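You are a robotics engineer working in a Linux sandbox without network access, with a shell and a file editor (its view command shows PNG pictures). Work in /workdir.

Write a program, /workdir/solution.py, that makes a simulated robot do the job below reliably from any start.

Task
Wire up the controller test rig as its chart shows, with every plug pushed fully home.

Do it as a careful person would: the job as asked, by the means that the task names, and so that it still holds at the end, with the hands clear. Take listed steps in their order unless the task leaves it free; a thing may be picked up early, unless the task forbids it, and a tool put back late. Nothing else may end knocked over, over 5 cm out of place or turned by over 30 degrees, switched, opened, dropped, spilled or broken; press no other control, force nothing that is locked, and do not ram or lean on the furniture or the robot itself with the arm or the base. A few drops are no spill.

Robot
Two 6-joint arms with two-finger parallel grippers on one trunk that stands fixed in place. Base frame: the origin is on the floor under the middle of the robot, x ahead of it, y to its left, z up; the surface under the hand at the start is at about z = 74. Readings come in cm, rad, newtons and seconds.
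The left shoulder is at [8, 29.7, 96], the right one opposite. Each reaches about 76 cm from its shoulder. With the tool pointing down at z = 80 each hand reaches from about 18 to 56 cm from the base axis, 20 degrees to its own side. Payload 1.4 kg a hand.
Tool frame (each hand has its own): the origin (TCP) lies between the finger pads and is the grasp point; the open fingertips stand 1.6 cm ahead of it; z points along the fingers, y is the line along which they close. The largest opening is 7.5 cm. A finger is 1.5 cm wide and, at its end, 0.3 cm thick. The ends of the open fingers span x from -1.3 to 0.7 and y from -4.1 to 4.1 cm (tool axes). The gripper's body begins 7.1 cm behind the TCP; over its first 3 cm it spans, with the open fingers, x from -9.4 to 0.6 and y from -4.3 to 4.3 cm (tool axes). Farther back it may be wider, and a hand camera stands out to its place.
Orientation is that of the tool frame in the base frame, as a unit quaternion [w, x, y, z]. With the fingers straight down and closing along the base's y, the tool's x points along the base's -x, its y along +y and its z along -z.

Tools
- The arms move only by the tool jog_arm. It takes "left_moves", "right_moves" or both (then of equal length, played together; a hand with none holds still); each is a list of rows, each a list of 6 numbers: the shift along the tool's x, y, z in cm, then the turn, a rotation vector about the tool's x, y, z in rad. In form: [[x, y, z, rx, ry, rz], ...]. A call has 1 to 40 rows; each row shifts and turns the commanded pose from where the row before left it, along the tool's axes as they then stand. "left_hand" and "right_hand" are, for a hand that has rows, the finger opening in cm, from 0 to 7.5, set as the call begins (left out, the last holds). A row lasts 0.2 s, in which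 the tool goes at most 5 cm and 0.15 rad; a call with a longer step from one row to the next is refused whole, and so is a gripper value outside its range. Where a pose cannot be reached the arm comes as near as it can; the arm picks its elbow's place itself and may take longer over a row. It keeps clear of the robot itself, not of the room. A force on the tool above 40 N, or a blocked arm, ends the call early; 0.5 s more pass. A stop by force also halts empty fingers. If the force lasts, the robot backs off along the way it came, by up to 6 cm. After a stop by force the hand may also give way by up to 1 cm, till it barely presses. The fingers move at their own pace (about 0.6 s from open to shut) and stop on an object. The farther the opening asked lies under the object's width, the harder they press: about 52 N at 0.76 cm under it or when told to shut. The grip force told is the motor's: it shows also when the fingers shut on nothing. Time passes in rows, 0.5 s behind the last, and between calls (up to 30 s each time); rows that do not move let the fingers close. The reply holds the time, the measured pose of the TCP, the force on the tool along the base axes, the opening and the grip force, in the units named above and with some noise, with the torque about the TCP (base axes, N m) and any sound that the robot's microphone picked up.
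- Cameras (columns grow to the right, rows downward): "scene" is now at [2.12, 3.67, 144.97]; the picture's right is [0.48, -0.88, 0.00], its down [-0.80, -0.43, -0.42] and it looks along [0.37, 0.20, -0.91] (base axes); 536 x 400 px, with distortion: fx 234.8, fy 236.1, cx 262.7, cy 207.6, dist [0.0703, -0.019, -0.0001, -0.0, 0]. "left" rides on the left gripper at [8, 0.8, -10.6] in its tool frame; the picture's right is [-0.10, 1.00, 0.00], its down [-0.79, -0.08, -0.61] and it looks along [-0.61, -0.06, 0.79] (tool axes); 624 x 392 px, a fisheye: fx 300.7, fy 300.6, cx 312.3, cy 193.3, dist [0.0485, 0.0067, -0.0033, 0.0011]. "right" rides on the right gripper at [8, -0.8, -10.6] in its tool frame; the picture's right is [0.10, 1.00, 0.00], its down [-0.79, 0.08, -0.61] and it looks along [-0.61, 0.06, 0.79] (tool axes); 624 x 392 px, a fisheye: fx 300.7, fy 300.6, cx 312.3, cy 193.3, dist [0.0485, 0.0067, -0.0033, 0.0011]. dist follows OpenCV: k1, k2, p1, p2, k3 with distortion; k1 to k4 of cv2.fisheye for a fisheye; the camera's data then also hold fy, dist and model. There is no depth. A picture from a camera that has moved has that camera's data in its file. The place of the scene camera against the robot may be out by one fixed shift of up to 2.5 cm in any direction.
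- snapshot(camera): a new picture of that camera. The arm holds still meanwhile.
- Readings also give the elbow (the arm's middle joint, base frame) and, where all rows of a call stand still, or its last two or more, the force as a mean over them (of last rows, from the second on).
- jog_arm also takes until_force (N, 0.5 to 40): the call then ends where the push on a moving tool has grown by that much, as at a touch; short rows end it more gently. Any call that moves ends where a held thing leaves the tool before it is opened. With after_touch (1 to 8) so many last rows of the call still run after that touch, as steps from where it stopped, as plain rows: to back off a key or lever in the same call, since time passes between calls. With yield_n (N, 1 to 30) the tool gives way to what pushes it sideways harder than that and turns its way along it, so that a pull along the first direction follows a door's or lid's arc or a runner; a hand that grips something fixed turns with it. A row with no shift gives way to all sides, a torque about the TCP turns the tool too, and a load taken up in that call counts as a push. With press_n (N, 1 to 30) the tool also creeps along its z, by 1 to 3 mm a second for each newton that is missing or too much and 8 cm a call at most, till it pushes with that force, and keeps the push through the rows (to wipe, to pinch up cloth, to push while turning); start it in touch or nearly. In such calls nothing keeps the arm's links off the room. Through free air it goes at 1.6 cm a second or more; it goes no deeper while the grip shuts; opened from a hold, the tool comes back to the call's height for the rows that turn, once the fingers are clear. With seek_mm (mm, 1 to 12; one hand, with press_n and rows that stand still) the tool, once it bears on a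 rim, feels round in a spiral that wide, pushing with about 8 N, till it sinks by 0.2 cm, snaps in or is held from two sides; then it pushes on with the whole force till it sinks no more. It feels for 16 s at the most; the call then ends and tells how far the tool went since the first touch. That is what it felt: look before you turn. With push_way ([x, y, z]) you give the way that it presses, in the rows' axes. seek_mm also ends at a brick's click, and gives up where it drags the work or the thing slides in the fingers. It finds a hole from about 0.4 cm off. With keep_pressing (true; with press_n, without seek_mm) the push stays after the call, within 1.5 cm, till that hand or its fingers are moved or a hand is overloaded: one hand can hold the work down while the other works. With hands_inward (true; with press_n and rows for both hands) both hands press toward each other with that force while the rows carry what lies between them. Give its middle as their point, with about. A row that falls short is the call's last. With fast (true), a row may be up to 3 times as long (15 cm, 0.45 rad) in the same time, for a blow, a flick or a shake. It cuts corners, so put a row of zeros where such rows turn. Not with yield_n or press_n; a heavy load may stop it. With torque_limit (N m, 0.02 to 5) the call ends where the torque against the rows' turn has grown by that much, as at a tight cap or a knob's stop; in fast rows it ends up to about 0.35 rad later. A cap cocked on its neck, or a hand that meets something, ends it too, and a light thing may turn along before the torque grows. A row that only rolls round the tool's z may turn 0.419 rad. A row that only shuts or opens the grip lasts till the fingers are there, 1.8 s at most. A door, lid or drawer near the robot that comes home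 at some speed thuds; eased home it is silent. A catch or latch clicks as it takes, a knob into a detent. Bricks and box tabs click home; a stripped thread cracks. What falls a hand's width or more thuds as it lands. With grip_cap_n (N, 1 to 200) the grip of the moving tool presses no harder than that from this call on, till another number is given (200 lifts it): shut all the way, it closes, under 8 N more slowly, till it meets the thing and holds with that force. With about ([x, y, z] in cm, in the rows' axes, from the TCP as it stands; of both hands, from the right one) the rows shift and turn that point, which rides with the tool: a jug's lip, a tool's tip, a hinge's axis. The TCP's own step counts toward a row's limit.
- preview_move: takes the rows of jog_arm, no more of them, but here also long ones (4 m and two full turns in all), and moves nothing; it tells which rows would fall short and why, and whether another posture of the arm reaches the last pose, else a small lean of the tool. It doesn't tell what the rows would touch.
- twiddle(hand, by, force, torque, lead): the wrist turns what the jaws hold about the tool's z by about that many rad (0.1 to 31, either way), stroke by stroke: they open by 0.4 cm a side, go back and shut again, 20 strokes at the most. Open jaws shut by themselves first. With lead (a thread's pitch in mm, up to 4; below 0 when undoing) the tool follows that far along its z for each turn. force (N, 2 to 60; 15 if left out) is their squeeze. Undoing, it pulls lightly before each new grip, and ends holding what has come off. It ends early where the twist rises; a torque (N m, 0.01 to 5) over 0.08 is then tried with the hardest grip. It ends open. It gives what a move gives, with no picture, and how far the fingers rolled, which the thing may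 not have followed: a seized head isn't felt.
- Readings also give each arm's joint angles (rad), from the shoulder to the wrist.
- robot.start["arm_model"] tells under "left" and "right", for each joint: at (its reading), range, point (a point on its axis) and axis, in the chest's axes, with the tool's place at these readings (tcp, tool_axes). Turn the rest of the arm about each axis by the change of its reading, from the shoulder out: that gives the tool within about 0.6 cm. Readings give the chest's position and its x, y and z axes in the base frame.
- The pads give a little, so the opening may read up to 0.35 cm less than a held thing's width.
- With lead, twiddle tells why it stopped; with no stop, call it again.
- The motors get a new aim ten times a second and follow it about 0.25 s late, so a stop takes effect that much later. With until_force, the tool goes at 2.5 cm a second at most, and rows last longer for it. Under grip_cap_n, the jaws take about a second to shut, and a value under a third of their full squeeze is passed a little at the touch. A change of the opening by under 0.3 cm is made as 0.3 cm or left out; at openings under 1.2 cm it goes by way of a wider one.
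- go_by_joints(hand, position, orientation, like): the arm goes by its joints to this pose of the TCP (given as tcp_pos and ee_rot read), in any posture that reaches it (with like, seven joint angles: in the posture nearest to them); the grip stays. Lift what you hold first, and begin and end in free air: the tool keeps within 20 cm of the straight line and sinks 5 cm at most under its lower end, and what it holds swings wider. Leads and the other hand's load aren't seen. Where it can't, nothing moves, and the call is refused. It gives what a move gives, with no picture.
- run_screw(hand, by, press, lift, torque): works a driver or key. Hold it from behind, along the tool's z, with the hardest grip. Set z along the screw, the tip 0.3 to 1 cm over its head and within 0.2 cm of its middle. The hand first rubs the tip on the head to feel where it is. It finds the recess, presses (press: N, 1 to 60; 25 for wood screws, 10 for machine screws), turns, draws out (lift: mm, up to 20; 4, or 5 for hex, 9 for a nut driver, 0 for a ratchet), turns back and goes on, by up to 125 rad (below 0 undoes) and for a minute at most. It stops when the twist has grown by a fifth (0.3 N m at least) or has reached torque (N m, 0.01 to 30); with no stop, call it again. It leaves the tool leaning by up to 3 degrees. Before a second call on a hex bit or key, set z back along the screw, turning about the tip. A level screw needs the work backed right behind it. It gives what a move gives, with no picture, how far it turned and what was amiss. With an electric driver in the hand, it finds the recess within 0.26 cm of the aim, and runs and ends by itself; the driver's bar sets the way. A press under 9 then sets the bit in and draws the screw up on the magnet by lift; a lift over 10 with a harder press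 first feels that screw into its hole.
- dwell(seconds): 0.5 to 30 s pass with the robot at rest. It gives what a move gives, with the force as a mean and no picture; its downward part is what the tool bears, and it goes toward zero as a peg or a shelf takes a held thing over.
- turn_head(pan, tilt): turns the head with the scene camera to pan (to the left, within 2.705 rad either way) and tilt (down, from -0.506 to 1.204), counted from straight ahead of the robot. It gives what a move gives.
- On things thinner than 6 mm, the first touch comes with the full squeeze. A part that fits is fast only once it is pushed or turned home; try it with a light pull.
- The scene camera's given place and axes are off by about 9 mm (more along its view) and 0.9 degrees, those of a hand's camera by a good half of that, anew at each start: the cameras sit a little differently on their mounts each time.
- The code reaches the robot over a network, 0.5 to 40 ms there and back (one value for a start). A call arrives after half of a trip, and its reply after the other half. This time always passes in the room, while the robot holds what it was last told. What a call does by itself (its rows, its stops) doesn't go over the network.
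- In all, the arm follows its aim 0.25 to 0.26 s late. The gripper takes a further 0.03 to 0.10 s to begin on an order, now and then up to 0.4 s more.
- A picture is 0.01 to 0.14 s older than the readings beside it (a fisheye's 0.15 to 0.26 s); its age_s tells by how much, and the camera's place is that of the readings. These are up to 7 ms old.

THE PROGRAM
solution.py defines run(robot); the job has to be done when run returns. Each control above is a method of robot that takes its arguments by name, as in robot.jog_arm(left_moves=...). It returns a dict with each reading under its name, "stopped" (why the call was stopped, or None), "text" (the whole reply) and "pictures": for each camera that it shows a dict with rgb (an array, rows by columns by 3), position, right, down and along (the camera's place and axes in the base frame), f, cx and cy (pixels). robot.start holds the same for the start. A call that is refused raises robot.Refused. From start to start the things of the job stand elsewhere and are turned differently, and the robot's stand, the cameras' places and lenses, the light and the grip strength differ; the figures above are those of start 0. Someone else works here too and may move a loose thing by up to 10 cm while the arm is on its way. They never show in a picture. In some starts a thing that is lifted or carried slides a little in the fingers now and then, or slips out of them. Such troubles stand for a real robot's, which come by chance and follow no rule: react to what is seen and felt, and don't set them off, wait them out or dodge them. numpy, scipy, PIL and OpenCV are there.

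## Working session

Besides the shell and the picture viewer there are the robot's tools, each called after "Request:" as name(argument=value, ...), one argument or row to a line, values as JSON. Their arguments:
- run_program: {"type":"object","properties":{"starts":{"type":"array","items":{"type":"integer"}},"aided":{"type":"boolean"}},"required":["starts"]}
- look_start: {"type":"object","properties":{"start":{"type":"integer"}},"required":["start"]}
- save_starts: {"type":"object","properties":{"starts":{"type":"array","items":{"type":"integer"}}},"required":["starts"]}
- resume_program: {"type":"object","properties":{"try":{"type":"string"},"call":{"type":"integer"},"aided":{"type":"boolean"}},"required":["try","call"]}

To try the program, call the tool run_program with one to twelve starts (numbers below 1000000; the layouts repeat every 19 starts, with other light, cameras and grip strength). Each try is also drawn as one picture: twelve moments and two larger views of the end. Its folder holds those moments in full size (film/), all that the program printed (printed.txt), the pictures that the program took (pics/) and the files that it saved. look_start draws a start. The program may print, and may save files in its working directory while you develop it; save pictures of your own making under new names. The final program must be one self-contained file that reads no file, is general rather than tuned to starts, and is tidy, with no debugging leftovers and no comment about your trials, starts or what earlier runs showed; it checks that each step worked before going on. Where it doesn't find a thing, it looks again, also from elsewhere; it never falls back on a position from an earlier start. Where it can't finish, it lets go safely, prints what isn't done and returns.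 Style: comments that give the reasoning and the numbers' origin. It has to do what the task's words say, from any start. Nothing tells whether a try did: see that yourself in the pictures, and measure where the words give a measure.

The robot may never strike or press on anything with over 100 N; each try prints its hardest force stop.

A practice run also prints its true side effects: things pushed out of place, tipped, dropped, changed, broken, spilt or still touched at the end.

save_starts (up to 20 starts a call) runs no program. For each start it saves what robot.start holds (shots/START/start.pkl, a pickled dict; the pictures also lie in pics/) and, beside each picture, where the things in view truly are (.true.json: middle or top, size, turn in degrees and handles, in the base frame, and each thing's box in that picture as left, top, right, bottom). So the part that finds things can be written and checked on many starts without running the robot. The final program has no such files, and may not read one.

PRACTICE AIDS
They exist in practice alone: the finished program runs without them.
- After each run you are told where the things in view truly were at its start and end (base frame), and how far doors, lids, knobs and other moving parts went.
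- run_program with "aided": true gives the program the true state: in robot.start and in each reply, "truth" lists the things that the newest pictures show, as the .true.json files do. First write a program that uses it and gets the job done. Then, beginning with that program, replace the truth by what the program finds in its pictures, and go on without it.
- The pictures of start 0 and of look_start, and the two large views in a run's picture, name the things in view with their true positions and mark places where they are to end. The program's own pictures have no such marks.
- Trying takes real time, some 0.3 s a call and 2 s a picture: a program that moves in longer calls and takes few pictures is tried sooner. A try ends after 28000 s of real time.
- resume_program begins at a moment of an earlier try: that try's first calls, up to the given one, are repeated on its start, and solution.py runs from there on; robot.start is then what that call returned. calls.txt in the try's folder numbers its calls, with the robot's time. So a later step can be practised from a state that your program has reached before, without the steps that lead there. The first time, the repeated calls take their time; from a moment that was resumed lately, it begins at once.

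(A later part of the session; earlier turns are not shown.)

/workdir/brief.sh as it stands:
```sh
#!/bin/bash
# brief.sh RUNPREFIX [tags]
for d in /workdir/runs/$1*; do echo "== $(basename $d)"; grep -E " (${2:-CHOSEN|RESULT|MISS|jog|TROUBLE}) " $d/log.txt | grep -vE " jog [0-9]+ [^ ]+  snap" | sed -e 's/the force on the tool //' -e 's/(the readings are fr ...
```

Request:
run_program(
  starts=[190000,247001,380002,475003,570004,665005,760006,855007,950008,133009],
)

```text
start 190000: the program ran to its end; ended at 694 s after 453 calls; force stops 0; side effects: none; picture: runs/035_start190000/film.png
truly, at the start (base frame, cm): green lead middle [26.4, 32.0, 74.2]; green audio plug middle [35.6, 39.7, 74.5], turned -73.0 degrees; green audio plug middle [38.4, 30.9, 74.5], turned -73.0 degrees; yellow lead middle [25.4, 20.8, 74.3]; yellow slim data plug middle [35.7, 26.3, 74.5], turned -83.0 degrees; yellow wide data plug middle [36.6, 17.3, 74.5], turned -87.0 degrees; red lead middle [30.4, 18.5, 74.2]; red barrel plug middle [41.8, 21.7, 74.6], turned -97.0 degrees; red barrel plug middle [40.5, 12.6, 74.6], turned -96.0 degrees; blue lead middle [23.6, -4.8, 74.2]; blue video plug middle [34.5, -0.3, 74.6], turned -91.0 degrees; blue video plug middle [34.4, -9.5, 74.6], turned -91.0 degrees; door lever middle [8.9, 52.2, 102.1], turned to -0.0 degrees (shut 0.0, open 40.0); stick module carton middle [37.0, -28.6, 75.0], turned -90.0 degrees; battery carton middle [46.0, -28.6, 74.9], turned -90.0 degrees
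truly, at the end (base frame, cm): green lead middle [36.4, 30.7, 75.7]; green audio plug middle [47.1, 38.0, 77.2], turned -89.0 degrees; green audio plug middle [47.1, 23.7, 77.2], turned -90.0 degrees; yellow lead middle [37.8, 20.3, 76.0]; yellow slim data plug middle [46.7, 31.7, 77.2], turned -89.0 degrees; yellow wide data plug middle [46.8, 14.5, 77.2], turned -89.0 degrees; red lead middle [36.6, 5.4, 75.7]; red barrel plug middle [46.9, 9.9, 77.2], turned -90.0 degrees; red barrel plug middle [46.9, -2.1, 77.2], turned -90.0 degrees; blue lead middle [36.5, -2.7, 75.5]; blue video plug middle [46.8, 5.3, 77.2], turned -89.0 degrees; blue video plug middle [46.8, -10.5, 77.2], turned -90.0 degrees; stick module carton middle [37.0, -28.6, 75.0], turned -90.0 degrees; battery carton middle [46.0, -28.6, 74.9], turned -90.0 degrees; door lever middle [8.9, 52.2, 102.1], turned to -0.0 degrees (shut 0.0, open 40.0); spares box left back ear middle [37.3, -37.2, 74.1], turned to 0.0 degrees (shut 90.0, open 0.0)
truly, parts that move: door lever turns from 0 (shut) to 40 (open) degrees: -0 at the start, -0 to -0 on the way, -0 at the end; spares box left side turns from 90 (shut) to 0 (open) degrees: 0 at the start, 0 to 0 on the way, 0 at the end; spares box left back ear turns from 90 (shut) to 0 (open) degrees: 0 at the start, 0 to 0 on the way, 0 at the end; spares box left lid wing turns from 90 (shut) to 0 (open) degrees: 0 at the start, 0 to 0 on the way, 0 at the end
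All plugs are home.

start 247001: the program ran to its end; ended at 634 s after 426 calls; force stops 0; side effects: none; picture: runs/035_start247001/film.png
truly, at the start (base frame, cm): green lead middle [25.5, 30.7, 74.2]; green audio plug middle [35.4, 37.0, 74.5], turned -79.0 degrees; green audio plug middle [37.5, 28.1, 74.5], turned -83.0 degrees; yellow lead middle [26.3, 27.6, 74.3]; yellow slim data plug middle [36.4, 32.9, 74.5], turned -85.0 degrees; yellow wide data plug middle [37.7, 23.8, 74.5], turned -87.0 degrees; red lead middle [26.4, 10.6, 74.2]; red barrel plug middle [34.0, 19.6, 74.6], turned -64.0 degrees; red barrel plug middle [38.1, 11.4, 74.6], turned -64.0 degrees; blue lead middle [24.4, -4.3, 74.2]; blue video plug middle [34.1, 2.4, 74.6], turned -79.0 degrees; blue video plug middle [35.9, -6.6, 74.6], turned -79.0 degrees; door lever middle [8.9, 57.2, 102.1], turned to -0.0 degrees (shut 0.0, open 40.0); stick module carton middle [37.0, -23.6, 75.0], turned -90.0 degrees; battery carton middle [46.0, -23.6, 74.9], turned -90.0 degrees; spares box left side middle [29.0, -32.2, 74.1], turned to 0.0 degrees (shut 90.0, open 0.0)
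truly, at the end (base frame, cm): green lead middle [36.4, 35.6, 75.6]; green audio plug middle [47.1, 43.0, 77.2], turned -89.0 degrees; green audio plug middle [47.1, 28.7, 77.2], turned -90.0 degrees; yellow lead middle [36.6, 28.1, 75.7]; yellow slim data plug middle [46.7, 36.7, 77.2], turned -88.0 degrees; yellow wide data plug middle [46.8, 19.5, 77.2], turned -90.0 degrees; red lead middle [36.2, 8.9, 75.6]; red barrel plug middle [46.9, 14.9, 77.2], turned -90.0 degrees; red barrel plug middle [46.9, 2.9, 77.2], turned -89.0 degrees; blue lead middle [36.4, 2.5, 75.6]; blue video plug middle [46.8, 10.3, 77.1], turned -90.0 degrees; blue video plug middle [46.8, -5.5, 77.2], turned -92.0 degrees; stick module carton middle [37.0, -23.6, 75.0], turned -90.0 degrees; battery carton middle [46.0, -23.6, 74.9], turned -90.0 degrees; door lever middle [8.9, 57.2, 102.1], turned to -0.0 degrees (shut 0.0, open 40.0); spares box left back ear middle [37.3, -32.2, 74.1], turned to 0.0 degrees (shut 90.0, open 0.0)
truly, parts that move: door lever turns from 0 (shut) to 40 (open) degrees: -0 at the start, -0 to -0 on the way, -0 at the end; spares box left side turns from 90 (shut) to 0 (open) degrees: 0 at the start, 0 to 0 on the way, 0 at the end; spares box left back ear turns from 90 (shut) to 0 (open) degrees: 0 at the start, 0 to 0 on the way, 0 at the end; spares box left front ear turns from 90 (shut) to 0 (open) degrees: -0 at the start, -0 to -0 on the way, -0 at the end; spares box left lid wing turns from 90 (shut) to 0 (open) degrees: 0 at the start, 0 to 0 on the way, 0 at the end
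All plugs are home.

start 380002: the program ran to its end; ended at 686 s after 467 calls; force stops 0; side effects: none; picture: runs/035_start380002/film.png
truly, at the start (base frame, cm): green lead middle [28.4, 28.5, 74.4]; green audio plug middle [34.9, 39.0, 74.5], turned -52.0 degrees; green audio plug middle [40.0, 31.1, 74.6], turned -55.0 degrees; yellow lead middle [30.7, 27.3, 74.2]; yellow slim data plug middle [42.3, 25.2, 74.5], turned -125.0 degrees; yellow wide data plug middle [37.1, 17.5, 74.5], turned -119.0 degrees; red lead middle [31.5, 10.3, 74.2]; red barrel plug middle [43.3, 11.1, 74.6], turned -109.0 degrees; red barrel plug middle [40.2, 2.4, 74.6], turned -109.0 degrees; blue lead middle [29.2, -9.2, 74.2]; blue video plug middle [39.6, -3.6, 74.6], turned -85.0 degrees; blue video plug middle [40.4, -12.8, 74.6], turned -85.0 degrees; door lever middle [8.9, 52.2, 102.1], turned to -0.0 degrees (shut 0.0, open 40.0); stick module carton middle [37.0, -28.6, 75.0], turned -90.0 degrees; battery carton middle [46.0, -28.6, 74.9], turned -90.0 degrees; spares box left side middle [29.0, -37.2, 74.1], turned to 0.0 degrees (shut 90.0, open 0.0)
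truly, at the end (base frame, cm): green lead middle [36.4, 30.8, 75.6]; green audio plug middle [47.1, 38.0, 77.2], turned -90.0 degrees; green audio plug middle [47.1, 23.7, 77.2], turned -90.0 degrees; yellow lead middle [36.6, 23.0, 75.5]; yellow slim data plug middle [46.7, 31.7, 77.2], turned -89.0 degrees; yellow wide data plug middle [46.8, 14.5, 77.1], turned -89.0 degrees; red lead middle [36.2, 4.0, 75.6]; red barrel plug middle [46.9, 9.9, 77.2], turned -90.0 degrees; red barrel plug middle [46.9, -2.1, 77.2], turned -90.0 degrees; blue lead middle [36.5, -2.7, 75.7]; blue video plug middle [46.8, 5.2, 77.2], turned -89.0 degrees; blue video plug middle [46.8, -10.5, 77.2], turned -90.0 degrees; stick module carton middle [37.0, -28.6, 75.0], turned -90.0 degrees; battery carton middle [46.0, -28.6, 74.9], turned -90.0 degrees; door lever middle [8.9, 52.2, 102.1], turned to -0.0 degrees (shut 0.0, open 40.0); spares box left back ear middle [37.3, -37.2, 74.1], turned to 0.0 degrees (shut 90.0, open 0.0)
truly, parts that move: door lever turns from 0 (shut) to 40 (open) degrees: -0 at the start, -0 to -0 on the way, -0 at the end; spares box left side turns from 90 (shut) to 0 (open) degrees: 0 at the start, 0 to 0 on the way, 0 at the end; spares box left back ear turns from 90 (shut) to 0 (open) degrees: 0 at the start, 0 to 0 on the way, 0 at the end; spares box left lid wing turns from 90 (shut) to 0 (open) degrees: 0 at the start, 0 to 0 on the way, 0 at the end
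All plugs are home.

start 475003: the program ran to its end; ended at 674 s after 447 calls; force stops 0; side effects: none; picture: runs/035_start475003/film.png
truly, at the start (base frame, cm): green lead middle [30.4, 39.5, 74.2]; green audio plug middle [41.0, 45.1, 74.5], turned -85.0 degrees; green audio plug middle [41.9, 36.0, 74.5], turned -85.0 degrees; yellow lead middle [26.2, 18.5, 74.2]; yellow slim data plug middle [35.3, 25.8, 74.5], turned -75.0 degrees; yellow wide data plug middle [37.9, 17.0, 74.5], turned -75.0 degrees; red lead middle [31.0, 4.9, 74.2]; red barrel plug middle [41.7, 9.2, 74.6], turned -88.0 degrees; red barrel plug middle [42.0, 0.0, 74.6], turned -88.0 degrees; blue lead middle [28.3, -11.1, 74.2]; blue video plug middle [35.0, -1.4, 74.6], turned -58.0 degrees; blue video plug middle [39.9, -9.2, 74.6], turned -58.0 degrees; spares box left side middle [29.0, -37.2, 74.1], turned to 0.0 degrees (shut 90.0, open 0.0); spares box left back ear middle [37.3, -37.2, 74.1], turned to 0.0 degrees (shut 90.0, open 0.0); stick module carton middle [37.0, -28.6, 75.0], turned -90.0 degrees; spares box left front ear middle [20.5, -37.2, 74.1], turned to -0.0 degrees (shut 90.0, open 0.0)
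truly, at the end (base frame, cm): green lead middle [36.4, 30.7, 75.6]; green audio plug middle [47.1, 38.0, 77.2], turned -89.0 degrees; green audio plug middle [47.1, 23.7, 77.2], turned -90.0 degrees; yellow lead middle [36.6, 22.9, 75.5]; yellow slim data plug middle [46.7, 31.6, 77.2], turned -86.0 degrees; yellow wide data plug middle [46.8, 14.5, 77.2], turned -90.0 degrees; red lead middle [36.2, 4.6, 75.7]; red barrel plug middle [46.8, 9.9, 77.2], turned -90.0 degrees; red barrel plug middle [46.9, -2.1, 77.2], turned -90.0 degrees; blue lead middle [36.5, -2.7, 75.6]; blue video plug middle [46.8, 5.3, 77.2], turned -90.0 degrees; blue video plug middle [46.8, -10.5, 77.2], turned -91.0 degrees; stick module carton middle [37.0, -28.6, 75.0], turned -90.0 degrees; battery carton middle [46.0, -28.6, 74.9], turned -90.0 degrees; door lever middle [8.9, 52.2, 102.1], turned to -0.0 degrees (shut 0.0, open 40.0); spares box left back ear middle [37.3, -37.2, 74.1], turned to 0.0 degrees (shut 90.0, open 0.0)
truly, parts that move: spares box left side turns from 90 (shut) to 0 (open) degrees: 0 at the start, 0 to 0 on the way, 0 at the end; spares box left back ear turns from 90 (shut) to 0 (open) degrees: 0 at the start, 0 to 0 on the way, 0 at the end; spares box left front ear turns from 90 (shut) to 0 (open) degrees: -0 at the start, -0 to -0 on the way, -0 at the end; door lever turns from 0 (shut) to 40 (open) degrees: -0 at the start, -0 to -0 on the way, -0 at the end; spares box left lid wing turns from 90 (shut) to 0 (open) degrees: 0 at the start, 0 to 0 on the way, 0 at the end
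All plugs are home.

start 570004: the program ran to its end; ended at 705 s after 475 calls; force stops 0; side effects: none; picture: runs/035_start570004/film.png
truly, at the start (base frame, cm): green lead middle [31.5, 30.4, 74.2]; green audio plug middle [37.9, 40.6, 74.5], turned -54.0 degrees; green audio plug middle [43.2, 33.1, 74.5], turned -55.0 degrees; yellow lead middle [37.2, 18.3, 74.2]; yellow slim data plug middle [46.4, 25.5, 74.5], turned -76.0 degrees; yellow wide data plug middle [48.8, 16.6, 74.5], turned -75.0 degrees; red lead middle [31.1, 13.6, 74.4]; red barrel plug middle [39.7, 20.8, 74.6], turned -75.0 degrees; red barrel plug middle [43.3, 12.6, 74.6], turned -75.0 degrees; blue lead middle [34.8, -2.6, 74.2]; blue video plug middle [43.3, 5.5, 74.6], turned -69.0 degrees; blue video plug middle [46.6, -3.1, 74.6], turned -69.0 degrees; spares box middle [34.0, -38.0, 74.1], turned -90.0 degrees; spares box front wall middle [25.7, -38.0, 74.1], turned to -0.0 degrees (shut 90.0, open 0.0); spares box left side middle [34.0, -27.2, 74.1], turned to 0.0 degrees (shut 90.0, open 0.0); spares box wall top middle [23.2, -38.0, 74.1], turned to -0.0 degrees (shut 90.0, open 0.0)
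truly, at the end (base frame, cm): green lead middle [41.4, 40.9, 75.6]; green audio plug middle [52.1, 48.0, 77.2], turned -90.0 degrees; green audio plug middle [52.1, 33.7, 77.2], turned -90.0 degrees; yellow lead middle [41.6, 32.9, 75.6]; yellow slim data plug middle [51.7, 41.6, 77.2], turned -88.0 degrees; yellow wide data plug middle [51.8, 24.5, 77.2], turned -90.0 degrees; red lead middle [41.2, 14.0, 75.6]; red barrel plug middle [51.9, 19.9, 77.2], turned -90.0 degrees; red barrel plug middle [51.9, 7.9, 77.2], turned -89.0 degrees; blue lead middle [41.5, 7.3, 75.6]; blue video plug middle [51.8, 15.3, 77.1], turned -90.0 degrees; blue video plug middle [51.8, -0.5, 77.2], turned -90.0 degrees; stick module carton middle [42.0, -18.6, 75.0], turned -90.0 degrees; battery carton middle [51.0, -18.6, 74.9], turned -90.0 degrees; spares box left back ear middle [42.3, -27.2, 74.1], turned to 0.0 degrees (shut 90.0, open 0.0); spares box left side middle [34.0, -27.2, 74.1], turned to 0.0 degrees (shut 90.0, open 0.0)
truly, parts that move: spares box front wall turns from 90 (shut) to 0 (open) degrees: -0 at the start, -0 to -0 on the way, -0 at the end; spares box left side turns from 90 (shut) to 0 (open) degrees: 0 at the start, 0 to 0 on the way, 0 at the end; spares box wall top turns from 90 (shut) to 0 (open) degrees: -0 at the start, -0 to -0 on the way, -0 at the end; spares box left front ear turns from 90 (shut) to 0 (open) degrees: -0 at the start, -0 to -0 on the way, -0 at the end; spares box left back ear turns from 90 (shut) to 0 (open) degrees: 0 at the start, 0 to 0 on the way, 0 at the end; spares box left lid wing turns from 90 (shut) to 0 (open) degrees: 0 at the start, 0 to 0 on the way, 0 at the end
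All plugs are home.

start 665005: the program ran to its end; ended at 672 s after 451 calls; force stops 0; side effects: none; picture: runs/035_start665005/film.png
truly, at the start (base frame, cm): green lead middle [25.0, 31.9, 74.2]; green audio plug middle [36.9, 33.9, 74.5], turned -104.0 degrees; green audio plug middle [34.4, 23.8, 74.5], turned -107.0 degrees; yellow lead middle [26.7, 20.9, 74.3]; yellow slim data plug middle [35.7, 29.3, 74.5], turned -66.0 degrees; yellow wide data plug middle [38.2, 19.7, 74.5], turned -74.0 degrees; red lead middle [30.7, 9.1, 74.2]; red barrel plug middle [40.7, 15.4, 74.6], turned -80.0 degrees; red barrel plug middle [42.2, 6.4, 74.6], turned -80.0 degrees; blue lead middle [30.3, -2.0, 74.2]; blue video plug middle [41.9, 0.3, 74.6], turned -102.0 degrees; blue video plug middle [40.0, -8.7, 74.6], turned -102.0 degrees; spares box left side middle [29.0, -37.2, 74.1], turned to 0.0 degrees (shut 90.0, open 0.0); spares box left back ear middle [37.3, -37.2, 74.1], turned to 0.0 degrees (shut 90.0, open 0.0); stick module carton middle [37.0, -28.6, 75.0], turned -90.0 degrees; spares box left front ear middle [20.5, -37.2, 74.1], turned to -0.0 degrees (shut 90.0, open 0.0)
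truly, at the end (base frame, cm): green lead middle [36.3, 31.0, 75.6]; green audio plug middle [47.1, 38.0, 77.2], turned -90.0 degrees; green audio plug middle [47.0, 23.7, 77.2], turned -90.0 degrees; yellow lead middle [36.6, 23.0, 75.6]; yellow slim data plug middle [46.7, 31.7, 77.2], turned -89.0 degrees; yellow wide data plug middle [46.7, 14.5, 77.1], turned -89.0 degrees; red lead middle [36.2, 3.7, 75.6]; red barrel plug middle [46.9, 9.9, 77.2], turned -90.0 degrees; red barrel plug middle [46.9, -2.1, 77.2], turned -90.0 degrees; blue lead middle [36.5, -2.7, 75.5]; blue video plug middle [46.8, 5.2, 77.2], turned -89.0 degrees; blue video plug middle [46.8, -10.5, 77.2], turned -91.0 degrees; stick module carton middle [37.0, -28.6, 75.0], turned -90.0 degrees; battery carton middle [46.0, -28.6, 74.9], turned -90.0 degrees; door lever middle [8.9, 52.2, 102.1], turned to -0.0 degrees (shut 0.0, open 40.0); spares box left back ear middle [37.3, -37.2, 74.1], turned to 0.0 degrees (shut 90.0, open 0.0)
truly, parts that move: spares box left side turns from 90 (shut) to 0 (open) degrees: 0 at the start, 0 to 0 on the way, 0 at the end; spares box left back ear turns from 90 (shut) to 0 (open) degrees: 0 at the start, 0 to 0 on the way, 0 at the end; spares box left front ear turns from 90 (shut) to 0 (open) degrees: -0 at the start, -0 to -0 on the way, -0 at the end; door lever turns from 0 (shut) to 40 (open) degrees: -0 at the start, -0 to -0 on the way, -0 at the end; spares box left lid wing turns from 90 (shut) to 0 (open) degrees: 0 at the start, 0 to 0 on the way, 0 at the end
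All plugs are home.

start 760006: the program ran to its end; ended at 626 s after 426 calls; force stops 0; side effects: none; picture: runs/035_start760006/film.png
truly, at the start (base frame, cm): green lead middle [29.2, 37.3, 74.2]; green audio plug middle [39.3, 43.9, 74.5], turned -79.0 degrees; green audio plug middle [41.0, 34.9, 74.5], turned -79.0 degrees; yellow lead middle [30.4, 22.4, 74.2]; yellow slim data plug middle [39.1, 30.2, 74.5], turned -71.0 degrees; yellow wide data plug middle [42.2, 21.5, 74.5], turned -71.0 degrees; red lead middle [29.4, 6.7, 74.2]; red barrel plug middle [38.1, 14.6, 74.6], turned -71.0 degrees; red barrel plug middle [41.2, 5.9, 74.6], turned -71.0 degrees; blue lead middle [31.3, -6.0, 74.2]; blue video plug middle [40.9, 0.9, 74.6], turned -77.0 degrees; blue video plug middle [42.9, -8.0, 74.6], turned -77.0 degrees; door lever middle [8.9, 57.2, 102.1], turned to -0.0 degrees (shut 0.0, open 40.0); stick module carton middle [37.0, -23.6, 75.0], turned -90.0 degrees; battery carton middle [46.0, -23.6, 74.9], turned -90.0 degrees; spares box left side middle [29.0, -32.2, 74.1], turned to 0.0 degrees (shut 90.0, open 0.0)
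truly, at the end (base frame, cm): green lead middle [36.4, 35.8, 75.6]; green audio plug middle [47.1, 43.0, 77.2], turned -90.0 degrees; green audio plug middle [47.1, 28.7, 77.2], turned -90.0 degrees; yellow lead middle [36.5, 28.0, 75.6]; yellow slim data plug middle [46.7, 36.6, 77.2], turned -88.0 degrees; yellow wide data plug middle [46.7, 19.5, 77.1], turned -90.0 degrees; red lead middle [36.2, 9.1, 75.6]; red barrel plug middle [46.9, 14.9, 77.2], turned -90.0 degrees; red barrel plug middle [46.9, 2.9, 77.2], turned -90.0 degrees; blue lead middle [36.4, 2.4, 75.7]; blue video plug middle [46.8, 10.3, 77.2], turned -90.0 degrees; blue video plug middle [46.8, -5.5, 77.2], turned -91.0 degrees; stick module carton middle [37.0, -23.6, 75.0], turned -90.0 degrees; battery carton middle [46.0, -23.6, 74.9], turned -90.0 degrees; door lever middle [8.9, 57.2, 102.1], turned to -0.0 degrees (shut 0.0, open 40.0); spares box left back ear middle [37.3, -32.2, 74.1], turned to 0.0 degrees (shut 90.0, open 0.0)
truly, parts that move: door lever turns from 0 (shut) to 40 (open) degrees: -0 at the start, -0 to -0 on the way, -0 at the end; spares box left side turns from 90 (shut) to 0 (open) degrees: 0 at the start, 0 to 0 on the way, 0 at the end; spares box left back ear turns from 90 (shut) to 0 (open) degrees: 0 at the start, 0 to 0 on the way, 0 at the end; spares box left front ear turns from 90 (shut) to 0 (open) degrees: -0 at the start, -0 to -0 on the way, -0 at the end; spares box left lid wing turns from 90 (shut) to 0 (open) degrees: 0 at the start, 0 to 0 on the way, 0 at the end
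All plugs are home.

start 855007: the program ran to its end; ended at 688 s after 458 calls; force stops 0; side effects: none; picture: runs/035_start855007/film.png
truly, at the start (base frame, cm): green lead middle [24.9, 29.1, 74.2]; green audio plug middle [36.7, 26.4, 74.5], turned -125.0 degrees; green audio plug middle [31.4, 18.9, 74.5], turned -125.0 degrees; yellow lead middle [29.1, 10.0, 74.3]; yellow slim data plug middle [40.7, 11.8, 74.5], turned -104.0 degrees; yellow wide data plug middle [38.4, 2.8, 74.5], turned -103.0 degrees; red lead middle [29.0, 1.1, 74.2]; red barrel plug middle [39.0, 7.4, 74.6], turned -83.0 degrees; red barrel plug middle [40.5, -1.7, 74.6], turned -81.0 degrees; blue lead middle [25.9, -12.3, 74.2]; blue video plug middle [37.6, -10.9, 74.6], turned -106.0 degrees; blue video plug middle [35.1, -19.7, 74.6], turned -106.0 degrees; spares box left side middle [29.0, -42.2, 74.1], turned to 0.0 degrees (shut 90.0, open 0.0); spares box left back ear middle [37.3, -42.2, 74.1], turned to 0.0 degrees (shut 90.0, open 0.0); spares box left front ear middle [20.5, -42.2, 74.1], turned to -0.0 degrees (shut 90.0, open 0.0); stick module carton middle [37.0, -33.6, 75.0], turned -90.0 degrees
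truly, at the end (base frame, cm): green lead middle [36.4, 25.8, 75.6]; green audio plug middle [47.1, 33.0, 77.2], turned -90.0 degrees; green audio plug middle [47.1, 18.7, 77.2], turned -90.0 degrees; yellow lead middle [36.6, 18.1, 75.7]; yellow slim data plug middle [46.7, 26.7, 77.2], turned -89.0 degrees; yellow wide data plug middle [46.8, 9.5, 77.2], turned -90.0 degrees; red lead middle [36.2, -1.0, 75.6]; red barrel plug middle [46.9, 4.9, 77.2], turned -90.0 degrees; red barrel plug middle [46.9, -7.1, 77.2], turned -90.0 degrees; blue lead middle [36.5, -7.5, 75.6]; blue video plug middle [46.8, 0.3, 77.2], turned -91.0 degrees; blue video plug middle [46.8, -15.5, 77.2], turned -91.0 degrees; stick module carton middle [37.0, -33.6, 75.0], turned -90.0 degrees; battery carton middle [46.0, -33.6, 74.9], turned -90.0 degrees; door lever middle [8.9, 47.2, 102.1], turned to -0.0 degrees (shut 0.0, open 40.0); spares box left back ear middle [37.3, -42.2, 74.1], turned to 0.0 degrees (shut 90.0, open 0.0)
truly, parts that move: spares box left side turns from 90 (shut) to 0 (open) degrees: 0 at the start, 0 to 0 on the way, 0 at the end; spares box left back ear turns from 90 (shut) to 0 (open) degrees: 0 at the start, 0 to 0 on the way, 0 at the end; spares box left front ear turns from 90 (shut) to 0 (open) degrees: -0 at the start, -0 to -0 on the way, -0 at the end; door lever turns from 0 (shut) to 40 (open) degrees: -0 at the start, -0 to -0 on the way, -0 at the end; spares box left lid wing turns from 90 (shut) to 0 (open) degrees: 0 at the start, 0 to 0 on the way, 0 at the end
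All plugs are home.

start 950008: the program ran to its end; ended at 710 s after 471 calls; force stops 0; side effects: none; picture: runs/035_start950008/film.png
truly, at the start (base frame, cm): green lead middle [31.3, 38.5, 74.2]; green audio plug middle [41.0, 45.5, 74.5], turned -77.0 degrees; green audio plug middle [43.1, 36.6, 74.5], turned -77.0 degrees; yellow lead middle [32.1, 26.5, 74.2]; yellow slim data plug middle [43.7, 27.8, 74.5], turned -107.0 degrees; yellow wide data plug middle [41.2, 19.0, 74.5], turned -107.0 degrees; red lead middle [27.3, 8.6, 74.2]; red barrel plug middle [39.1, 9.8, 74.6], turned -107.0 degrees; red barrel plug middle [36.3, 1.0, 74.6], turned -107.0 degrees; blue lead middle [29.2, -9.1, 74.2]; blue video plug middle [39.5, -3.2, 74.6], turned -83.0 degrees; blue video plug middle [40.5, -12.3, 74.6], turned -83.0 degrees; door lever middle [8.9, 52.2, 102.1], turned to -0.0 degrees (shut 0.0, open 40.0); stick module carton middle [37.0, -28.6, 75.0], turned -90.0 degrees; battery carton middle [46.0, -28.6, 74.9], turned -90.0 degrees; spares box left side middle [29.0, -37.2, 74.1], turned to 0.0 degrees (shut 90.0, open 0.0)
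truly, at the end (base frame, cm): green lead middle [36.4, 30.8, 75.7]; green audio plug middle [47.1, 38.0, 77.2], turned -90.0 degrees; green audio plug middle [47.1, 23.7, 77.2], turned -90.0 degrees; yellow lead middle [36.7, 23.1, 75.5]; yellow slim data plug middle [46.7, 31.7, 77.2], turned -90.0 degrees; yellow wide data plug middle [46.8, 14.5, 77.2], turned -90.0 degrees; red lead middle [36.2, 4.0, 75.6]; red barrel plug middle [46.9, 9.9, 77.2], turned -90.0 degrees; red barrel plug middle [46.9, -2.1, 77.2], turned -90.0 degrees; blue lead middle [36.5, -2.5, 75.7]; blue video plug middle [46.8, 5.3, 77.2], turned -90.0 degrees; blue video plug middle [46.8, -10.5, 77.2], turned -90.0 degrees; stick module carton middle [37.0, -28.6, 75.0], turned -90.0 degrees; battery carton middle [46.0, -28.6, 74.9], turned -90.0 degrees; door lever middle [8.9, 52.2, 102.1], turned to -0.0 degrees (shut 0.0, open 40.0); spares box left back ear middle [37.3, -37.2, 74.1], turned to 0.0 degrees (shut 90.0, open 0.0)
truly, parts that move: door lever turns from 0 (shut) to 40 (open) degrees: -0 at the start, -0 to -0 on the way, -0 at the end; spares box left side turns from 90 (shut) to 0 (open) degrees: 0 at the start, 0 to 0 on the way, 0 at the end; spares box left back ear turns from 90 (shut) to 0 (open) degrees: 0 at the start, 0 to 0 on the way, 0 at the end; spares box left lid wing turns from 90 (shut) to 0 (open) degrees: 0 at the start, 0 to 0 on the way, 0 at the end
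green lead: the left arm did not get where it was sent
All plugs are home.

start 133009: the program ran to its end; ended at 679 s after 463 calls; force stops 0; side effects: none; picture: runs/035_start133009/film.png
truly, at the start (base frame, cm): green lead middle [29.1, 30.7, 74.3]; green audio plug middle [34.9, 40.9, 74.5], turned -51.0 degrees; green audio plug middle [40.7, 34.2, 74.5], turned -54.0 degrees; yellow lead middle [27.5, 22.3, 74.3]; yellow slim data plug middle [39.0, 25.5, 74.5], turned -95.0 degrees; yellow wide data plug middle [37.4, 16.2, 74.5], turned -99.0 degrees; red lead middle [27.4, 6.3, 74.2]; red barrel plug middle [37.8, 11.9, 74.6], turned -84.0 degrees; red barrel plug middle [38.6, 2.8, 74.6], turned -84.0 degrees; blue lead middle [30.9, -5.4, 74.2]; blue video plug middle [42.0, -1.4, 74.6], turned -93.0 degrees; blue video plug middle [41.5, -10.6, 74.6], turned -93.0 degrees; spares box left side middle [29.0, -37.2, 74.1], turned to 0.0 degrees (shut 90.0, open 0.0); spares box left back ear middle [37.3, -37.2, 74.1], turned to 0.0 degrees (shut 90.0, open 0.0); spares box middle [29.0, -48.0, 74.1], turned -90.0 degrees; spares box left front ear middle [20.5, -37.2, 74.1], turned to -0.0 degrees (shut 90.0, open 0.0)
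truly, at the end (base frame, cm): green lead middle [36.4, 30.8, 75.6]; green audio plug middle [47.1, 38.0, 77.2], turned -90.0 degrees; green audio plug middle [47.1, 23.7, 77.2], turned -90.0 degrees; yellow lead middle [36.6, 23.2, 75.5]; yellow slim data plug middle [46.7, 31.7, 77.2], turned -90.0 degrees; yellow wide data plug middle [46.7, 14.5, 77.2], turned -89.0 degrees; red lead middle [36.2, 3.7, 75.6]; red barrel plug middle [46.9, 9.9, 77.2], turned -90.0 degrees; red barrel plug middle [46.9, -2.1, 77.2], turned -90.0 degrees; blue lead middle [36.5, -2.6, 75.5]; blue video plug middle [46.8, 5.3, 77.2], turned -89.0 degrees; blue video plug middle [46.8, -10.5, 77.2], turned -91.0 degrees; stick module carton middle [37.0, -28.6, 75.0], turned -90.0 degrees; battery carton middle [46.0, -28.6, 74.9], turned -90.0 degrees; door lever middle [8.9, 52.2, 102.1], turned to -0.0 degrees (shut 0.0, open 40.0); spares box left back ear middle [37.3, -37.2, 74.1], turned to 0.0 degrees (shut 90.0, open 0.0)
truly, parts that move: spares box left side turns from 90 (shut) to 0 (open) degrees: 0 at the start, 0 to 0 on the way, 0 at the end; spares box left back ear turns from 90 (shut) to 0 (open) degrees: 0 at the start, 0 to 0 on the way, 0 at the end; spares box left front ear turns from 90 (shut) to 0 (open) degrees: -0 at the start, -0 to -0 on the way, -0 at the end; door lever turns from 0 (shut) to 40 (open) degrees: -0 at the start, -0 to -0 on the way, -0 at the end; spares box left lid wing turns from 90 (shut) to 0 (open) degrees: 0 at the start, 0 to 0 on the way, 0 at the end
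All plugs are home.
```

```bash
cd /workdir; grep -n -B14 -A12 "MISS" runs/035_start950008/log.txt | cut -c1-260; ./brief.sh 035_start475003 "CHOSEN|RESULT|check|TROUBLE" | cut -c1-200
```

```text
162-274 l #74 push 19  [ 1.24 -0.04 -0.07] trim [0. 0. 0.] [-19.1  -0.4  -2.8] None
163-276 l #74 jog 13 None stopped in row 10 (left hand): the arm was blocked; the commanded pose is now the measured one None [-0.7  0.5  0.8] [ 0.01 -0.07  0.01] [-3.22  9.08  1.34] [0.18 0.51 2.02 0.18 1.67 0.17]
164-276 l #75 look 14 [ 4.69  0.26  1.94 -0.03 -0.99  0.14] [3.48 0.69]
165-276 l #75 watch 14 0.92 sh [-0.22  9.14 -0.05] rot [ 0.09  0.13 -0.01] c [-2.34  0.02 -0.12]
166-276 l #75 push 22  [ 1.28 -0.06 -0.05] trim [0. 0. 0.] [-0.7  0.5  0.8] stopped in row 10 (left hand): the arm was blocked; the commanded pose is now the measured one
167-278 l #75 RESULT AUDIO  22 [-0.22 -0.06 -0.05] [-4.5 -1.3 -0.5]
168-281 l #75 lag [-19.61   2.31  -3.05   0.93   4.78  -0.22]
169-281 l #76 watch 14 0.89 sh [-0.5   9.17  0.13] rot [-0.84  7.45  0.07] c [-2.29  0.01 -0.16]
170-281 l #76 snag 0.0
171-285 l #76 lag [-12.47   1.56  -6.14   0.65   2.97  -0.36]
172-285 l #77 watch 15 0.88 sh [-0.66  9.17  0.22] rot [-0.78  9.61  0.42] c [-2.28  0.02 -0.03]
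173-286 l #77 TEXT stops so far: 2 | stopped in row 4 (left hand): the held thing left the tool; the commanded pose is now the measured one
174-286 l #77 jog 15 None stopped in row 4 (left hand): the held thing left the tool; the commanded pose is now the measured one None [-0.5  0.  -2.6] [ 0.01  0.   -0.04] [-6.21  9.1   1.49] [ 0.26  0.34  2.54 -0.5   1.8   0.21]
175-286 l #77 lag [0. 0. 0. 0. 0. 0.]
176:286 l #77 MISS [0. 0. 0. 0. 0. 0.] [-6.21  9.1   1.49] [ 0.26  0.34  2.54 -0.5   1.8   0.21]
177-286 l #77 TROUBLE the left arm did not get where it was sent
178-288 l #77 lag [-2.08 -1.1  -0.35 -0.27  0.34 -0.29]
179-289 l #78 lag [ 2.36 -0.81  0.15 -0.45 -0.47  0.04]
180-292 l #79 TEXT stops so far: 2
181-299 r #79 TEXT stops so far: 2
182-303 l #83 check HEADSET 0.0 [0. 0. 0.]
183-303 l #83 check AUDIO 1.0 [-0.74  0.06 -0.  ]
184-303 l #83 check DATA 0.84 [0.07 0.03 0.  ]
185-303 l #83 check PAD 2 0.97 [-0.03  0.03  0.  ]
186-303 l #83 check POWER 0.0 [0. 0. 0.]
187-303 l #83 check 12 V 0.14 [-0.13 -0.01 -0.  ]
188-303 l #83 check VIDEO 0.0 [0. 0. 0.]
== 035_start475003
32 r #10 CHOSEN video VIDEO cost 14.9 room 0.58 False shed 2.1 22 2.6 0 False [-11.   -19.73   8.13]
81 l #22 CHOSEN slim DATA cost 0.4 room 3.00 False shed 0.0 40 1.9 0 False 
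142 l #39 RESULT DATA snap 16 [-0.19  0.    0.04] [-11.3  -0.4  10.1]
150 l #41 CHOSEN wide PAD 2 cost 0.4 room 3.00 False shed 0.0 40 1.9 0 False 
223 l #61 RESULT PAD 2 snap 22 [-0.02 -0.02  0.01] [-3.4  0.4 -4.2]
230 l #63 CHOSEN audio AUDIO cost 0.4 room 3.00 False shed 0.0 40 1.9 0 False 
296 l #81 RESULT AUDIO snap 25 [ 0.01 -0.04  0.05] [ 1.2 -0.1 -4.8]
304 l #83 CHOSEN audio HEADSET cost 0.0 room 3.00 False shed 0.0 40 1.9 0 False 
378 l #103 RESULT HEADSET snap 25 [ 0.15 -0.07  0.04] [ 1.8  0.1 -7.1]
385 l #105 CHOSEN barrel POWER cost 0.0 room 3.00 False shed 0.0 40 1.9 0 False 
453 l #125 RESULT POWER snap 19 [-0.07 -0.02  0.03] [-0.9 -1.4 -1.4]
461 l #127 CHOSEN video VIDEO cost 0.0 room 3.00 False shed 0.0 40 1.9 0 False 
527 l #146 RESULT VIDEO snap 22 [-0.05  0.02 -0.  ] [-0.8  0.9 -4.6]
538 r #148 CHOSEN video IN cost 0.0 room 3.00 False shed 0.0 40 1.9 0 False 
595 r #165 RESULT IN snap 19 [0.1  0.02 0.01] [-1.8 -0.6 -3.5]
602 r #167 CHOSEN barrel 12 V cost 0.2 room 3.00 False shed 0.0 40 2.2 0 False 
662 r #185 RESULT 12 V snap 19 [ 0.03 -0.02  0.04] [-2.2 -1.4 -5.9]
672 l #189 check HEADSET 1.0 [ 0.04 -0.01 -0.  ]
672 l #189 check AUDIO 1.0 [ 0.05 -0.03  0.  ]
672 l #189 check DATA 0.81 [0.01 0.   0.  ]
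672 l #189 check PAD 2 0.82 [-0.02  0.03  0.  ]
672 l #189 check POWER 1.0 [-0.06  0.03  0.  ]
672 l #189 check 12 V 1.0 [ 0.01  0.   -0.  ]
672 l #189 check VIDEO 0.9 [-0.02  0.06  0.  ]
672 l #189 check IN 0.77 [ 0.06 -0.03  0.  ]
```

```bash
cd /workdir && sed -n '128,175p;188,240p' runs/035_start950008/log.txt | cut -c1-230 | grep -v -E " (lag|check) "; echo; grep -n -B22 -A8 "RESULT DATA" runs/035_start475003/log.txt | cut -c1-230
```

```text
219 l #59 watch 14 0.86 sh [-2.    9.29 -0.  ] rot [-0.09  0.16  0.41] c [-2.4   0.02 -0.1 ]
223 l #60 watch 14 0.91 sh [-1.13  9.2   0.24] rot [-0.2  -0.35  0.22] c [-2.4   0.02 -0.1 ]
227 l #61 watch 14 0.85 sh [-1.    9.2  -0.01] rot [-0.3  -0.    0.21] c [-2.4   0.02 -0.1 ]
227 l #61 push 7  [ 0.5   0.   -0.01] trim [0. 0. 0.] [-3.3  0.  -1.4] None
230 l #62 watch 14 0.86 sh [-0.7   9.16 -0.02] rot [-0.21  2.58  0.28] c [-2.38  0.01 -0.11]
230 l #62 push 12  [ 0.79 -0.03 -0.08] trim [0. 0. 0.] [-10.9   0.5  -4.3] None
234 l #63 watch 14 0.85 sh [-0.41  9.15 -0.03] rot [-0.1   0.84  0.15] c [-2.37  0.02 -0.11]
234 l #63 push 16  [ 1.09 -0.05 -0.05] trim [0. 0. 0.] [-9.5 -1.3 -1.5] None
238 l #64 watch 14 0.89 sh [-0.37  9.15 -0.04] rot [-0.05  0.66  0.14] c [-2.37  0.02 -0.11]
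238 l #64 push 19  [ 1.13 -0.05 -0.06] trim [0. 0. 0.] [-13.1  -1.5  -3.9] None
240 l #64 TEXT stops so far: 1 | stopped in row 8 (left hand): the arm was blocked; the commanded pose is now the measured one
240 l #64 jog 13 None stopped in row 8 (left hand): the arm was blocked; the commanded pose is now the measured one None [-1. -1.  0.] [-0.02 -0.01 -0.02] [-3.19  9.13  1.42] [0.17 0.55 1.95 0.28 1.65 0.17]
240 l #65 look 14 [ 4.66  0.44  1.73  0.02 -0.97  0.18] [3.49 0.7 ]
240 l #65 watch 14 0.89 sh [-0.28  9.14 -0.05] rot [-0.42  0.81  0.14] c [-2.37  0.02 -0.12]
240 l #65 push 22  [ 1.22 -0.05 -0.07] trim [0. 0. 0.] [-1. -1.  0.] stopped in row 8 (left hand): the arm was blocked; the commanded pose is now the measured one
241 l #65 TEXT stops so far: 1
241 l #65 RESULT AUDIO  22 [-0.28 -0.06 -0.05] [-1.7 -0.1 -1. ]
245 l #66 watch 14 0.96 sh [-2.17  9.46  0.18] rot [ 0.09 -0.88  0.66] c [-2.37  0.02 -0.13]
245 l #66 snag 0.0
249 l #67 watch 14 0.93 sh [-1.8   9.37  0.06] rot [ 0.17 -0.37  0.37] c [-2.37  0.02 -0.13]
252 l #68 watch 15 0.95 sh [-2.05  9.26 -0.13] rot [ 0.02 -0.07  0.26] c [-2.37  0.02 -0.13]
256 l #69 watch 15 0.94 sh [-2.09  9.15 -0.16] rot [-0.07  0.49 -0.04] c [-2.37  0.02 -0.13]
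259 l #70 watch 14 0.96 sh [-1.13  9.07  0.16] rot [-0.24 -0.5   0.12] c [-2.36  0.02 -0.13]
263 l #71 watch 14 0.86 sh [-0.72  9.16 -0.05] rot [ 0.06 -0.57  0.15] c [-2.36  0.02 -0.13]
263 l #71 push 7  [ 0.78 -0.04 -0.04] trim [0. 0. 0.] [-6.9 -0.4 -3.9] None
267 l #72 watch 14 0.94 sh [-0.42  9.15 -0.03] rot [0.07 2.39 0.1 ] c [-2.34  0.02 -0.12]
267 l #72 push 12  [ 1.07 -0.05 -0.09] trim [0. 0. 0.] [-13.3   0.8  -3.3] None
270 l #73 watch 14 0.91 sh [-0.27  9.15 -0.04] rot [0.19 0.22 0.11] c [-2.34  0.01 -0.13]
270 l #73 push 16  [ 1.23 -0.04 -0.05] trim [0. 0. 0.] [-10.6  -1.2  -2.2] None
274 l #74 watch 14 0.95 sh [-0.26  9.16 -0.05] rot [0.13 0.61 0.2 ] c [-2.34  0.02 -0.13]
274 l #74 push 19  [ 1.24 -0.04 -0.07] trim [0. 0. 0.] [-19.1  -0.4  -2.8] None
276 l #74 jog 13 None stopped in row 10 (left hand): the arm was blocked; the commanded pose is now the measured one None [-0.7  0.5  0.8] [ 0.01 -0.07  0.01] [-3.22  9.08  1.34] [0.18 0.51 2.02 0.18 1.67 0.17]
276 l #75 look 14 [ 4.69  0.26  1.94 -0.03 -0.99  0.14] [3.48 0.69]
276 l #75 watch 14 0.92 sh [-0.22  9.14 -0.05] rot [ 0.09  0.13 -0.01] c [-2.34  0.02 -0.12]
276 l #75 push 22  [ 1.28 -0.06 -0.05] trim [0. 0. 0.] [-0.7  0.5  0.8] stopped in row 10 (left hand): the arm was blocked; the commanded pose is now the measured one
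278 l #75 RESULT AUDIO  22 [-0.22 -0.06 -0.05] [-4.5 -1.3 -0.5]
281 l #76 watch 14 0.89 sh [-0.5   9.17  0.13] rot [-0.84  7.45  0.07] c [-2.29  0.01 -0.16]
281 l #76 snag 0.0
285 l #77 watch 15 0.88 sh [-0.66  9.17  0.22] rot [-0.78  9.61  0.42] c [-2.28  0.02 -0.03]
286 l #77 TEXT stops so far: 2 | stopped in row 4 (left hand): the held thing left the tool; the commanded pose is now the measured one
286 l #77 jog 15 None stopped in row 4 (left hand): the held thing left the tool; the commanded pose is now the measured one None [-0.5  0.  -2.6] [ 0.01  0.   -0.04] [-6.21  9.1   1.49] [ 0.26  0.34  2.54 -0.5   1.8   0.21]
303 l #83 SURVEY 1 [17, 17, 21, 20] audio(-0.7,9.3,-4) barrel(-10.5,-13.8,-17) video(-7.3,-17.5,+7) barrel(-7.8,-5.0,-17) audio(-6.4,31.3,+47) video(-6.2,-26.8,+5)
303 l #83 order HEADSET:0.0+1.1+8.0y AUDIO:0.0+4.0+5.4 POWER:0.0+0.0+9.9 12 V:2.7+0.0+15.1 VIDEO:4.0+0.0+5.1 IN:0.0+0.0+17.8
311 r #83 TEXT stops so far: 2
303 l #83 CHOSEN audio AUDIO cost 5.4 room 3.00 False shed 0.0 40 1.9 0 False 
314 l #84 refit 19 0.99 [-0.24  0.12  0.09 -0.01 -0.11 -0.03]
317 l #85 refit 17 0.87 [-0.48 -0.04  0.06 -0.01 -0.08  0.04]
317 l #85 hover 1.7 [ 0.61 -0.02  0.19]
321 l #86 refit 17 0.86 [ 0.32  0.09 -0.04  0.05  0.1   0.25]
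321 l #86 hover 1.7 [-0.03  0.06 -0.08]
324 l #87 refit 17 0.9 [-0.96  0.02  0.04 -0.05 -0.15 -0.27]
324 l #87 hover 0.8 [ 0.14 -0.09 -0.02]
326 l #88 refit 18 1.0 [ 0.49 -0.05 -0.11  0.03 -0.06 -0.18]
326 l #88 down [-0.08 -0.09  0.13] [0.8 0.1 0.7]
328 l #88 gap 0.94 1.05
328 l #89 watch 18 0.83 sh [-0.83  9.24  0.01] rot [-0.16 -2.31 -3.33] c [-1.98  0.   -0.42]
328 l #89 held [-1.98  0.   -0.42]
331 l #90 watch 18 0.9 sh [-2.68  9.26 -0.03] rot [-0.07  0.4   0.14] c [-1.98  0.01 -0.43]
331 l #90 snag 0.0
335 l #91 watch 18 0.83 sh [-2.08  9.18 -0.13] rot [ 0.01  0.02 -0.12] c [-1.98  0.01 -0.42]
338 l #92 watch 16 0.92 sh [-1.93  9.23 -0.  ] rot [-0.01 -0.53 -0.02] c [-1.98  0.01 -0.42]
342 l #93 watch 17 0.94 sh [-1.32  9.17  0.06] rot [0.04 0.16 0.04] c [-1.98  0.01 -0.42]
345 l #94 watch 16 0.92 sh [-1.09  9.18  0.01] rot [-0.18 -1.52 -0.04] c [-1.99  0.01 -0.44]
345 l #94 push 2.5  [ 0.41 -0.02  0.05] trim [ 0.    0.04 -0.08] [-0.8 -1.3  1.5] None
349 l #95 watch 16 0.87 sh [-0.73  9.18  0.05] rot [-0.02 -0.8   0.06] c [-2.    0.01 -0.42]
349 l #95 push 7  [ 0.77 -0.02  0.07] trim [0. 0. 0.] [-4.7  0.1 -3.7] None
353 l #96 watch 15 0.96 sh [-0.56  9.17  0.09] rot [ 0.1   1.15 -0.03] c [-1.98  0.01 -0.42]
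353 l #96 push 12  [ 0.94 -0.03  0.06] trim [0. 0. 0.] [-11.7   0.1   1.2] None
356 l #97 watch 15 0.87 sh [-0.46  9.17  0.07] rot [0.49 0.18 0.01] c [-1.98  0.01 -0.42]
356 l #97 push 16  [ 1.04 -0.03  0.06] trim [0. 0. 0.] [-13.2  -0.2   0.5] None
360 l #97 TEXT heard: snap | stops so far: 2
360 l #97 jog 13 None  snap [-15.   -0.8  -2.7] [ 0.02  0.19 -0.01] [-2.51  9.18  1.44] [ 0.2   0.45  2.26 -0.22  1.72  0.17]
360 l #98 watch 14 0.79 sh [-0.06  9.17  0.08] rot [ 0.1   0.78 -0.05] c [-1.97  0.01 -0.41]
360 l #98 push 19 snap [ 1.44 -0.03  0.06] trim [0. 0. 0.] [-15.   -0.8  -2.7] None
362 l #98 RESULT AUDIO snap 19 [-0.06 -0.03  0.08] [-2.  -0.2  1.8]
369 l #100 SURVEY 0 [17, 16] barrel(-10.5,-13.8,-17) barrel(-7.8,-5.0,-17) video(-7.3,-17.6,+6) audio(-6.4,31.3,+46) video(-6.2,-26.8,+4)
369 l #100 order HEADSET:0.0+1.0+4.0y POWER:0.0+0.0+5.8 12 V:2.6+0.0+11.0 VIDEO:4.0+0.0+1.0 IN:0.0+0.0+13.5
369 l #100 CHOSEN audio HEADSET cost 4.0 room 3.00 False shed 0.0 40 1.9 0 False 
380 l #101 look 4 [-0.88 -0.47 -0.53 -1.05 -0.02  0.2 ] [3.54 0.7 ]
380 l #101 confirm 4 1.0 [-0.63 -0.99  0.   -0.17  0.14  0.03]
380 l #101 refit 4 1.0 [ 0.11 -0.26 -0.6  -0.06  0.04  0.02]
384 l #102 look 3 [ 1.92 -1.02  0.49 -0.19 -0.11  0.06] [3.54 0.7 ]
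384 l #102 refit 3 1.0 [-0.16  0.11 -0.27  0.6  -0.57  0.24]

61-108 l #29 lag [ 2.55 -0.35  0.25  0.15 -0.3  -0.33]
62-108 l #30 watch 14 0.84 sh [-3.6  17.29 -0.03] rot [-0.12 -0.35  0.65] c [-1.88  0.01 -0.38]
63-112 l #30 lag [-0.65  1.16  0.51 -0.03 -0.3   0.5 ]
64-112 l #31 watch 13 0.78 sh [-1.89 17.08  0.04] rot [ 0.07  0.04 -0.82] c [-1.89  0.01 -0.39]
65-112 l #31 snag 0.0
66-116 l #31 lag [-1.21 -0.66  0.28 -0.09  0.01  0.15]
67-116 l #32 watch 12 0.79 sh [-1.05 17.24  0.1 ] rot [ 0.15 -0.4  -0.18] c [-1.89  0.01 -0.38]
68-119 l #32 lag [-0.27  0.27  0.64  0.03  0.02  0.15]
69-119 l #33 watch 12 0.9 sh [-1.17 17.16 -0.02] rot [ 0.    0.26 -0.02] c [-1.89  0.01 -0.38]
70-123 l #34 watch 12 0.72 sh [-0.68 17.15  0.03] rot [-0.05  0.27 -0.03] c [-1.88  0.   -0.38]
71-126 l #35 watch 12 0.79 sh [-0.61 17.15  0.03] rot [ 0.2  -0.11  0.17] c [-1.89  0.01 -0.38]
72-126 l #35 push 2.5  [ 0.09 -0.01  0.03] trim [ 0.    0.02 -0.04] [-9.6 -0.6  9.5] None
73-129 l #36 watch 12 0.78 sh [-0.48 17.15  0.03] rot [0.14 0.1  0.3 ] c [-1.89  0.01 -0.39]
74-129 l #36 push 3  [ 0.22 -0.01  0.03] trim [ 0.    0.02 -0.04] [-6.3 -0.1  5.3] None
75-133 l #37 watch 12 0.8 sh [-0.46 17.14  0.02] rot [-0.25 -0.17 -0.16] c [-1.89  0.01 -0.38]
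76-133 l #37 push 7  [ 0.24 -0.02  0.03] trim [ 0.    0.01 -0.05] [-10.8  -1.2   9. ] None
77-136 l #38 watch 12 0.76 sh [-0.42 17.14  0.03] rot [-0.24 -0.08 -0.2 ] c [-1.89  0.02 -0.39]
78-136 l #38 push 12  [ 0.28 -0.02  0.03] trim [ 0.    0.03 -0.04] [-13.7  -1.    3.8] None
79-140 l #38 TEXT heard: snap
80-140 l #38 jog 14 None  snap [-11.6  -0.7  -3.1] [ 0.01  0.34 -0.04] [-2.6  17.09  1.21] [-0.06  0.43  2.32 -0.3   1.52 -0.04]
81-140 l #39 watch 12 0.76 sh [-0.19 17.16  0.04] rot [-0.1  -0.47 -0.18] c [-1.89  0.01 -0.38]
82-140 l #39 push 16 snap [0.51 0.   0.04] trim [ 0.    0.03 -0.05] [-11.6  -0.7  -3.1] None
83:142 l #39 RESULT DATA snap 16 [-0.19  0.    0.04] [-11.3  -0.4  10.1]
84-150 l #41 SURVEY 0 [19, 19] barrel(-4.8,-14.4,+2) audio(-5.2,21.5,+5) audio(-6.1,30.7,+6) barrel(-5.1,-5.2,+2) video(-11.2,-20.0,+8) wide(-8.5,1.9,-33) video(-7.0,-23.2,+30)
85-150 l #41 order HEADSET:6.1+0.0+3.0 AUDIO:0.0+0.0+0.4 PAD 2:0.0+0.0+0.4 POWER:0.0+0.0+0.4 12 V:0.0+0.0+0.4 VIDEO:0.0+0.0+0.4 IN:0.0+0.0+0.4
86-150 l #41 CHOSEN wide PAD 2 cost 0.4 room 3.00 False shed 0.0 40 1.9 0 False 
87-161 l #41 lag [ 1.37 -3.65  1.64  0.03 -0.37 -0.66]
88-161 l #42 confirm 15 0.97 [-0.36 -0.31 -0.1   0.78  1.09 -0.44]
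89-161 l #42 refit 15 0.99 [-0.31 -0.37 -0.36  1.47  2.14 -0.51]
90-165 l #42 lag [-0.05  0.57  1.05 -0.13  0.18  0.23]
91-165 l #43 refit 9 0.98 [-0.02 -0.04  0.08 -0.37 -0.53  0.1 ]
```

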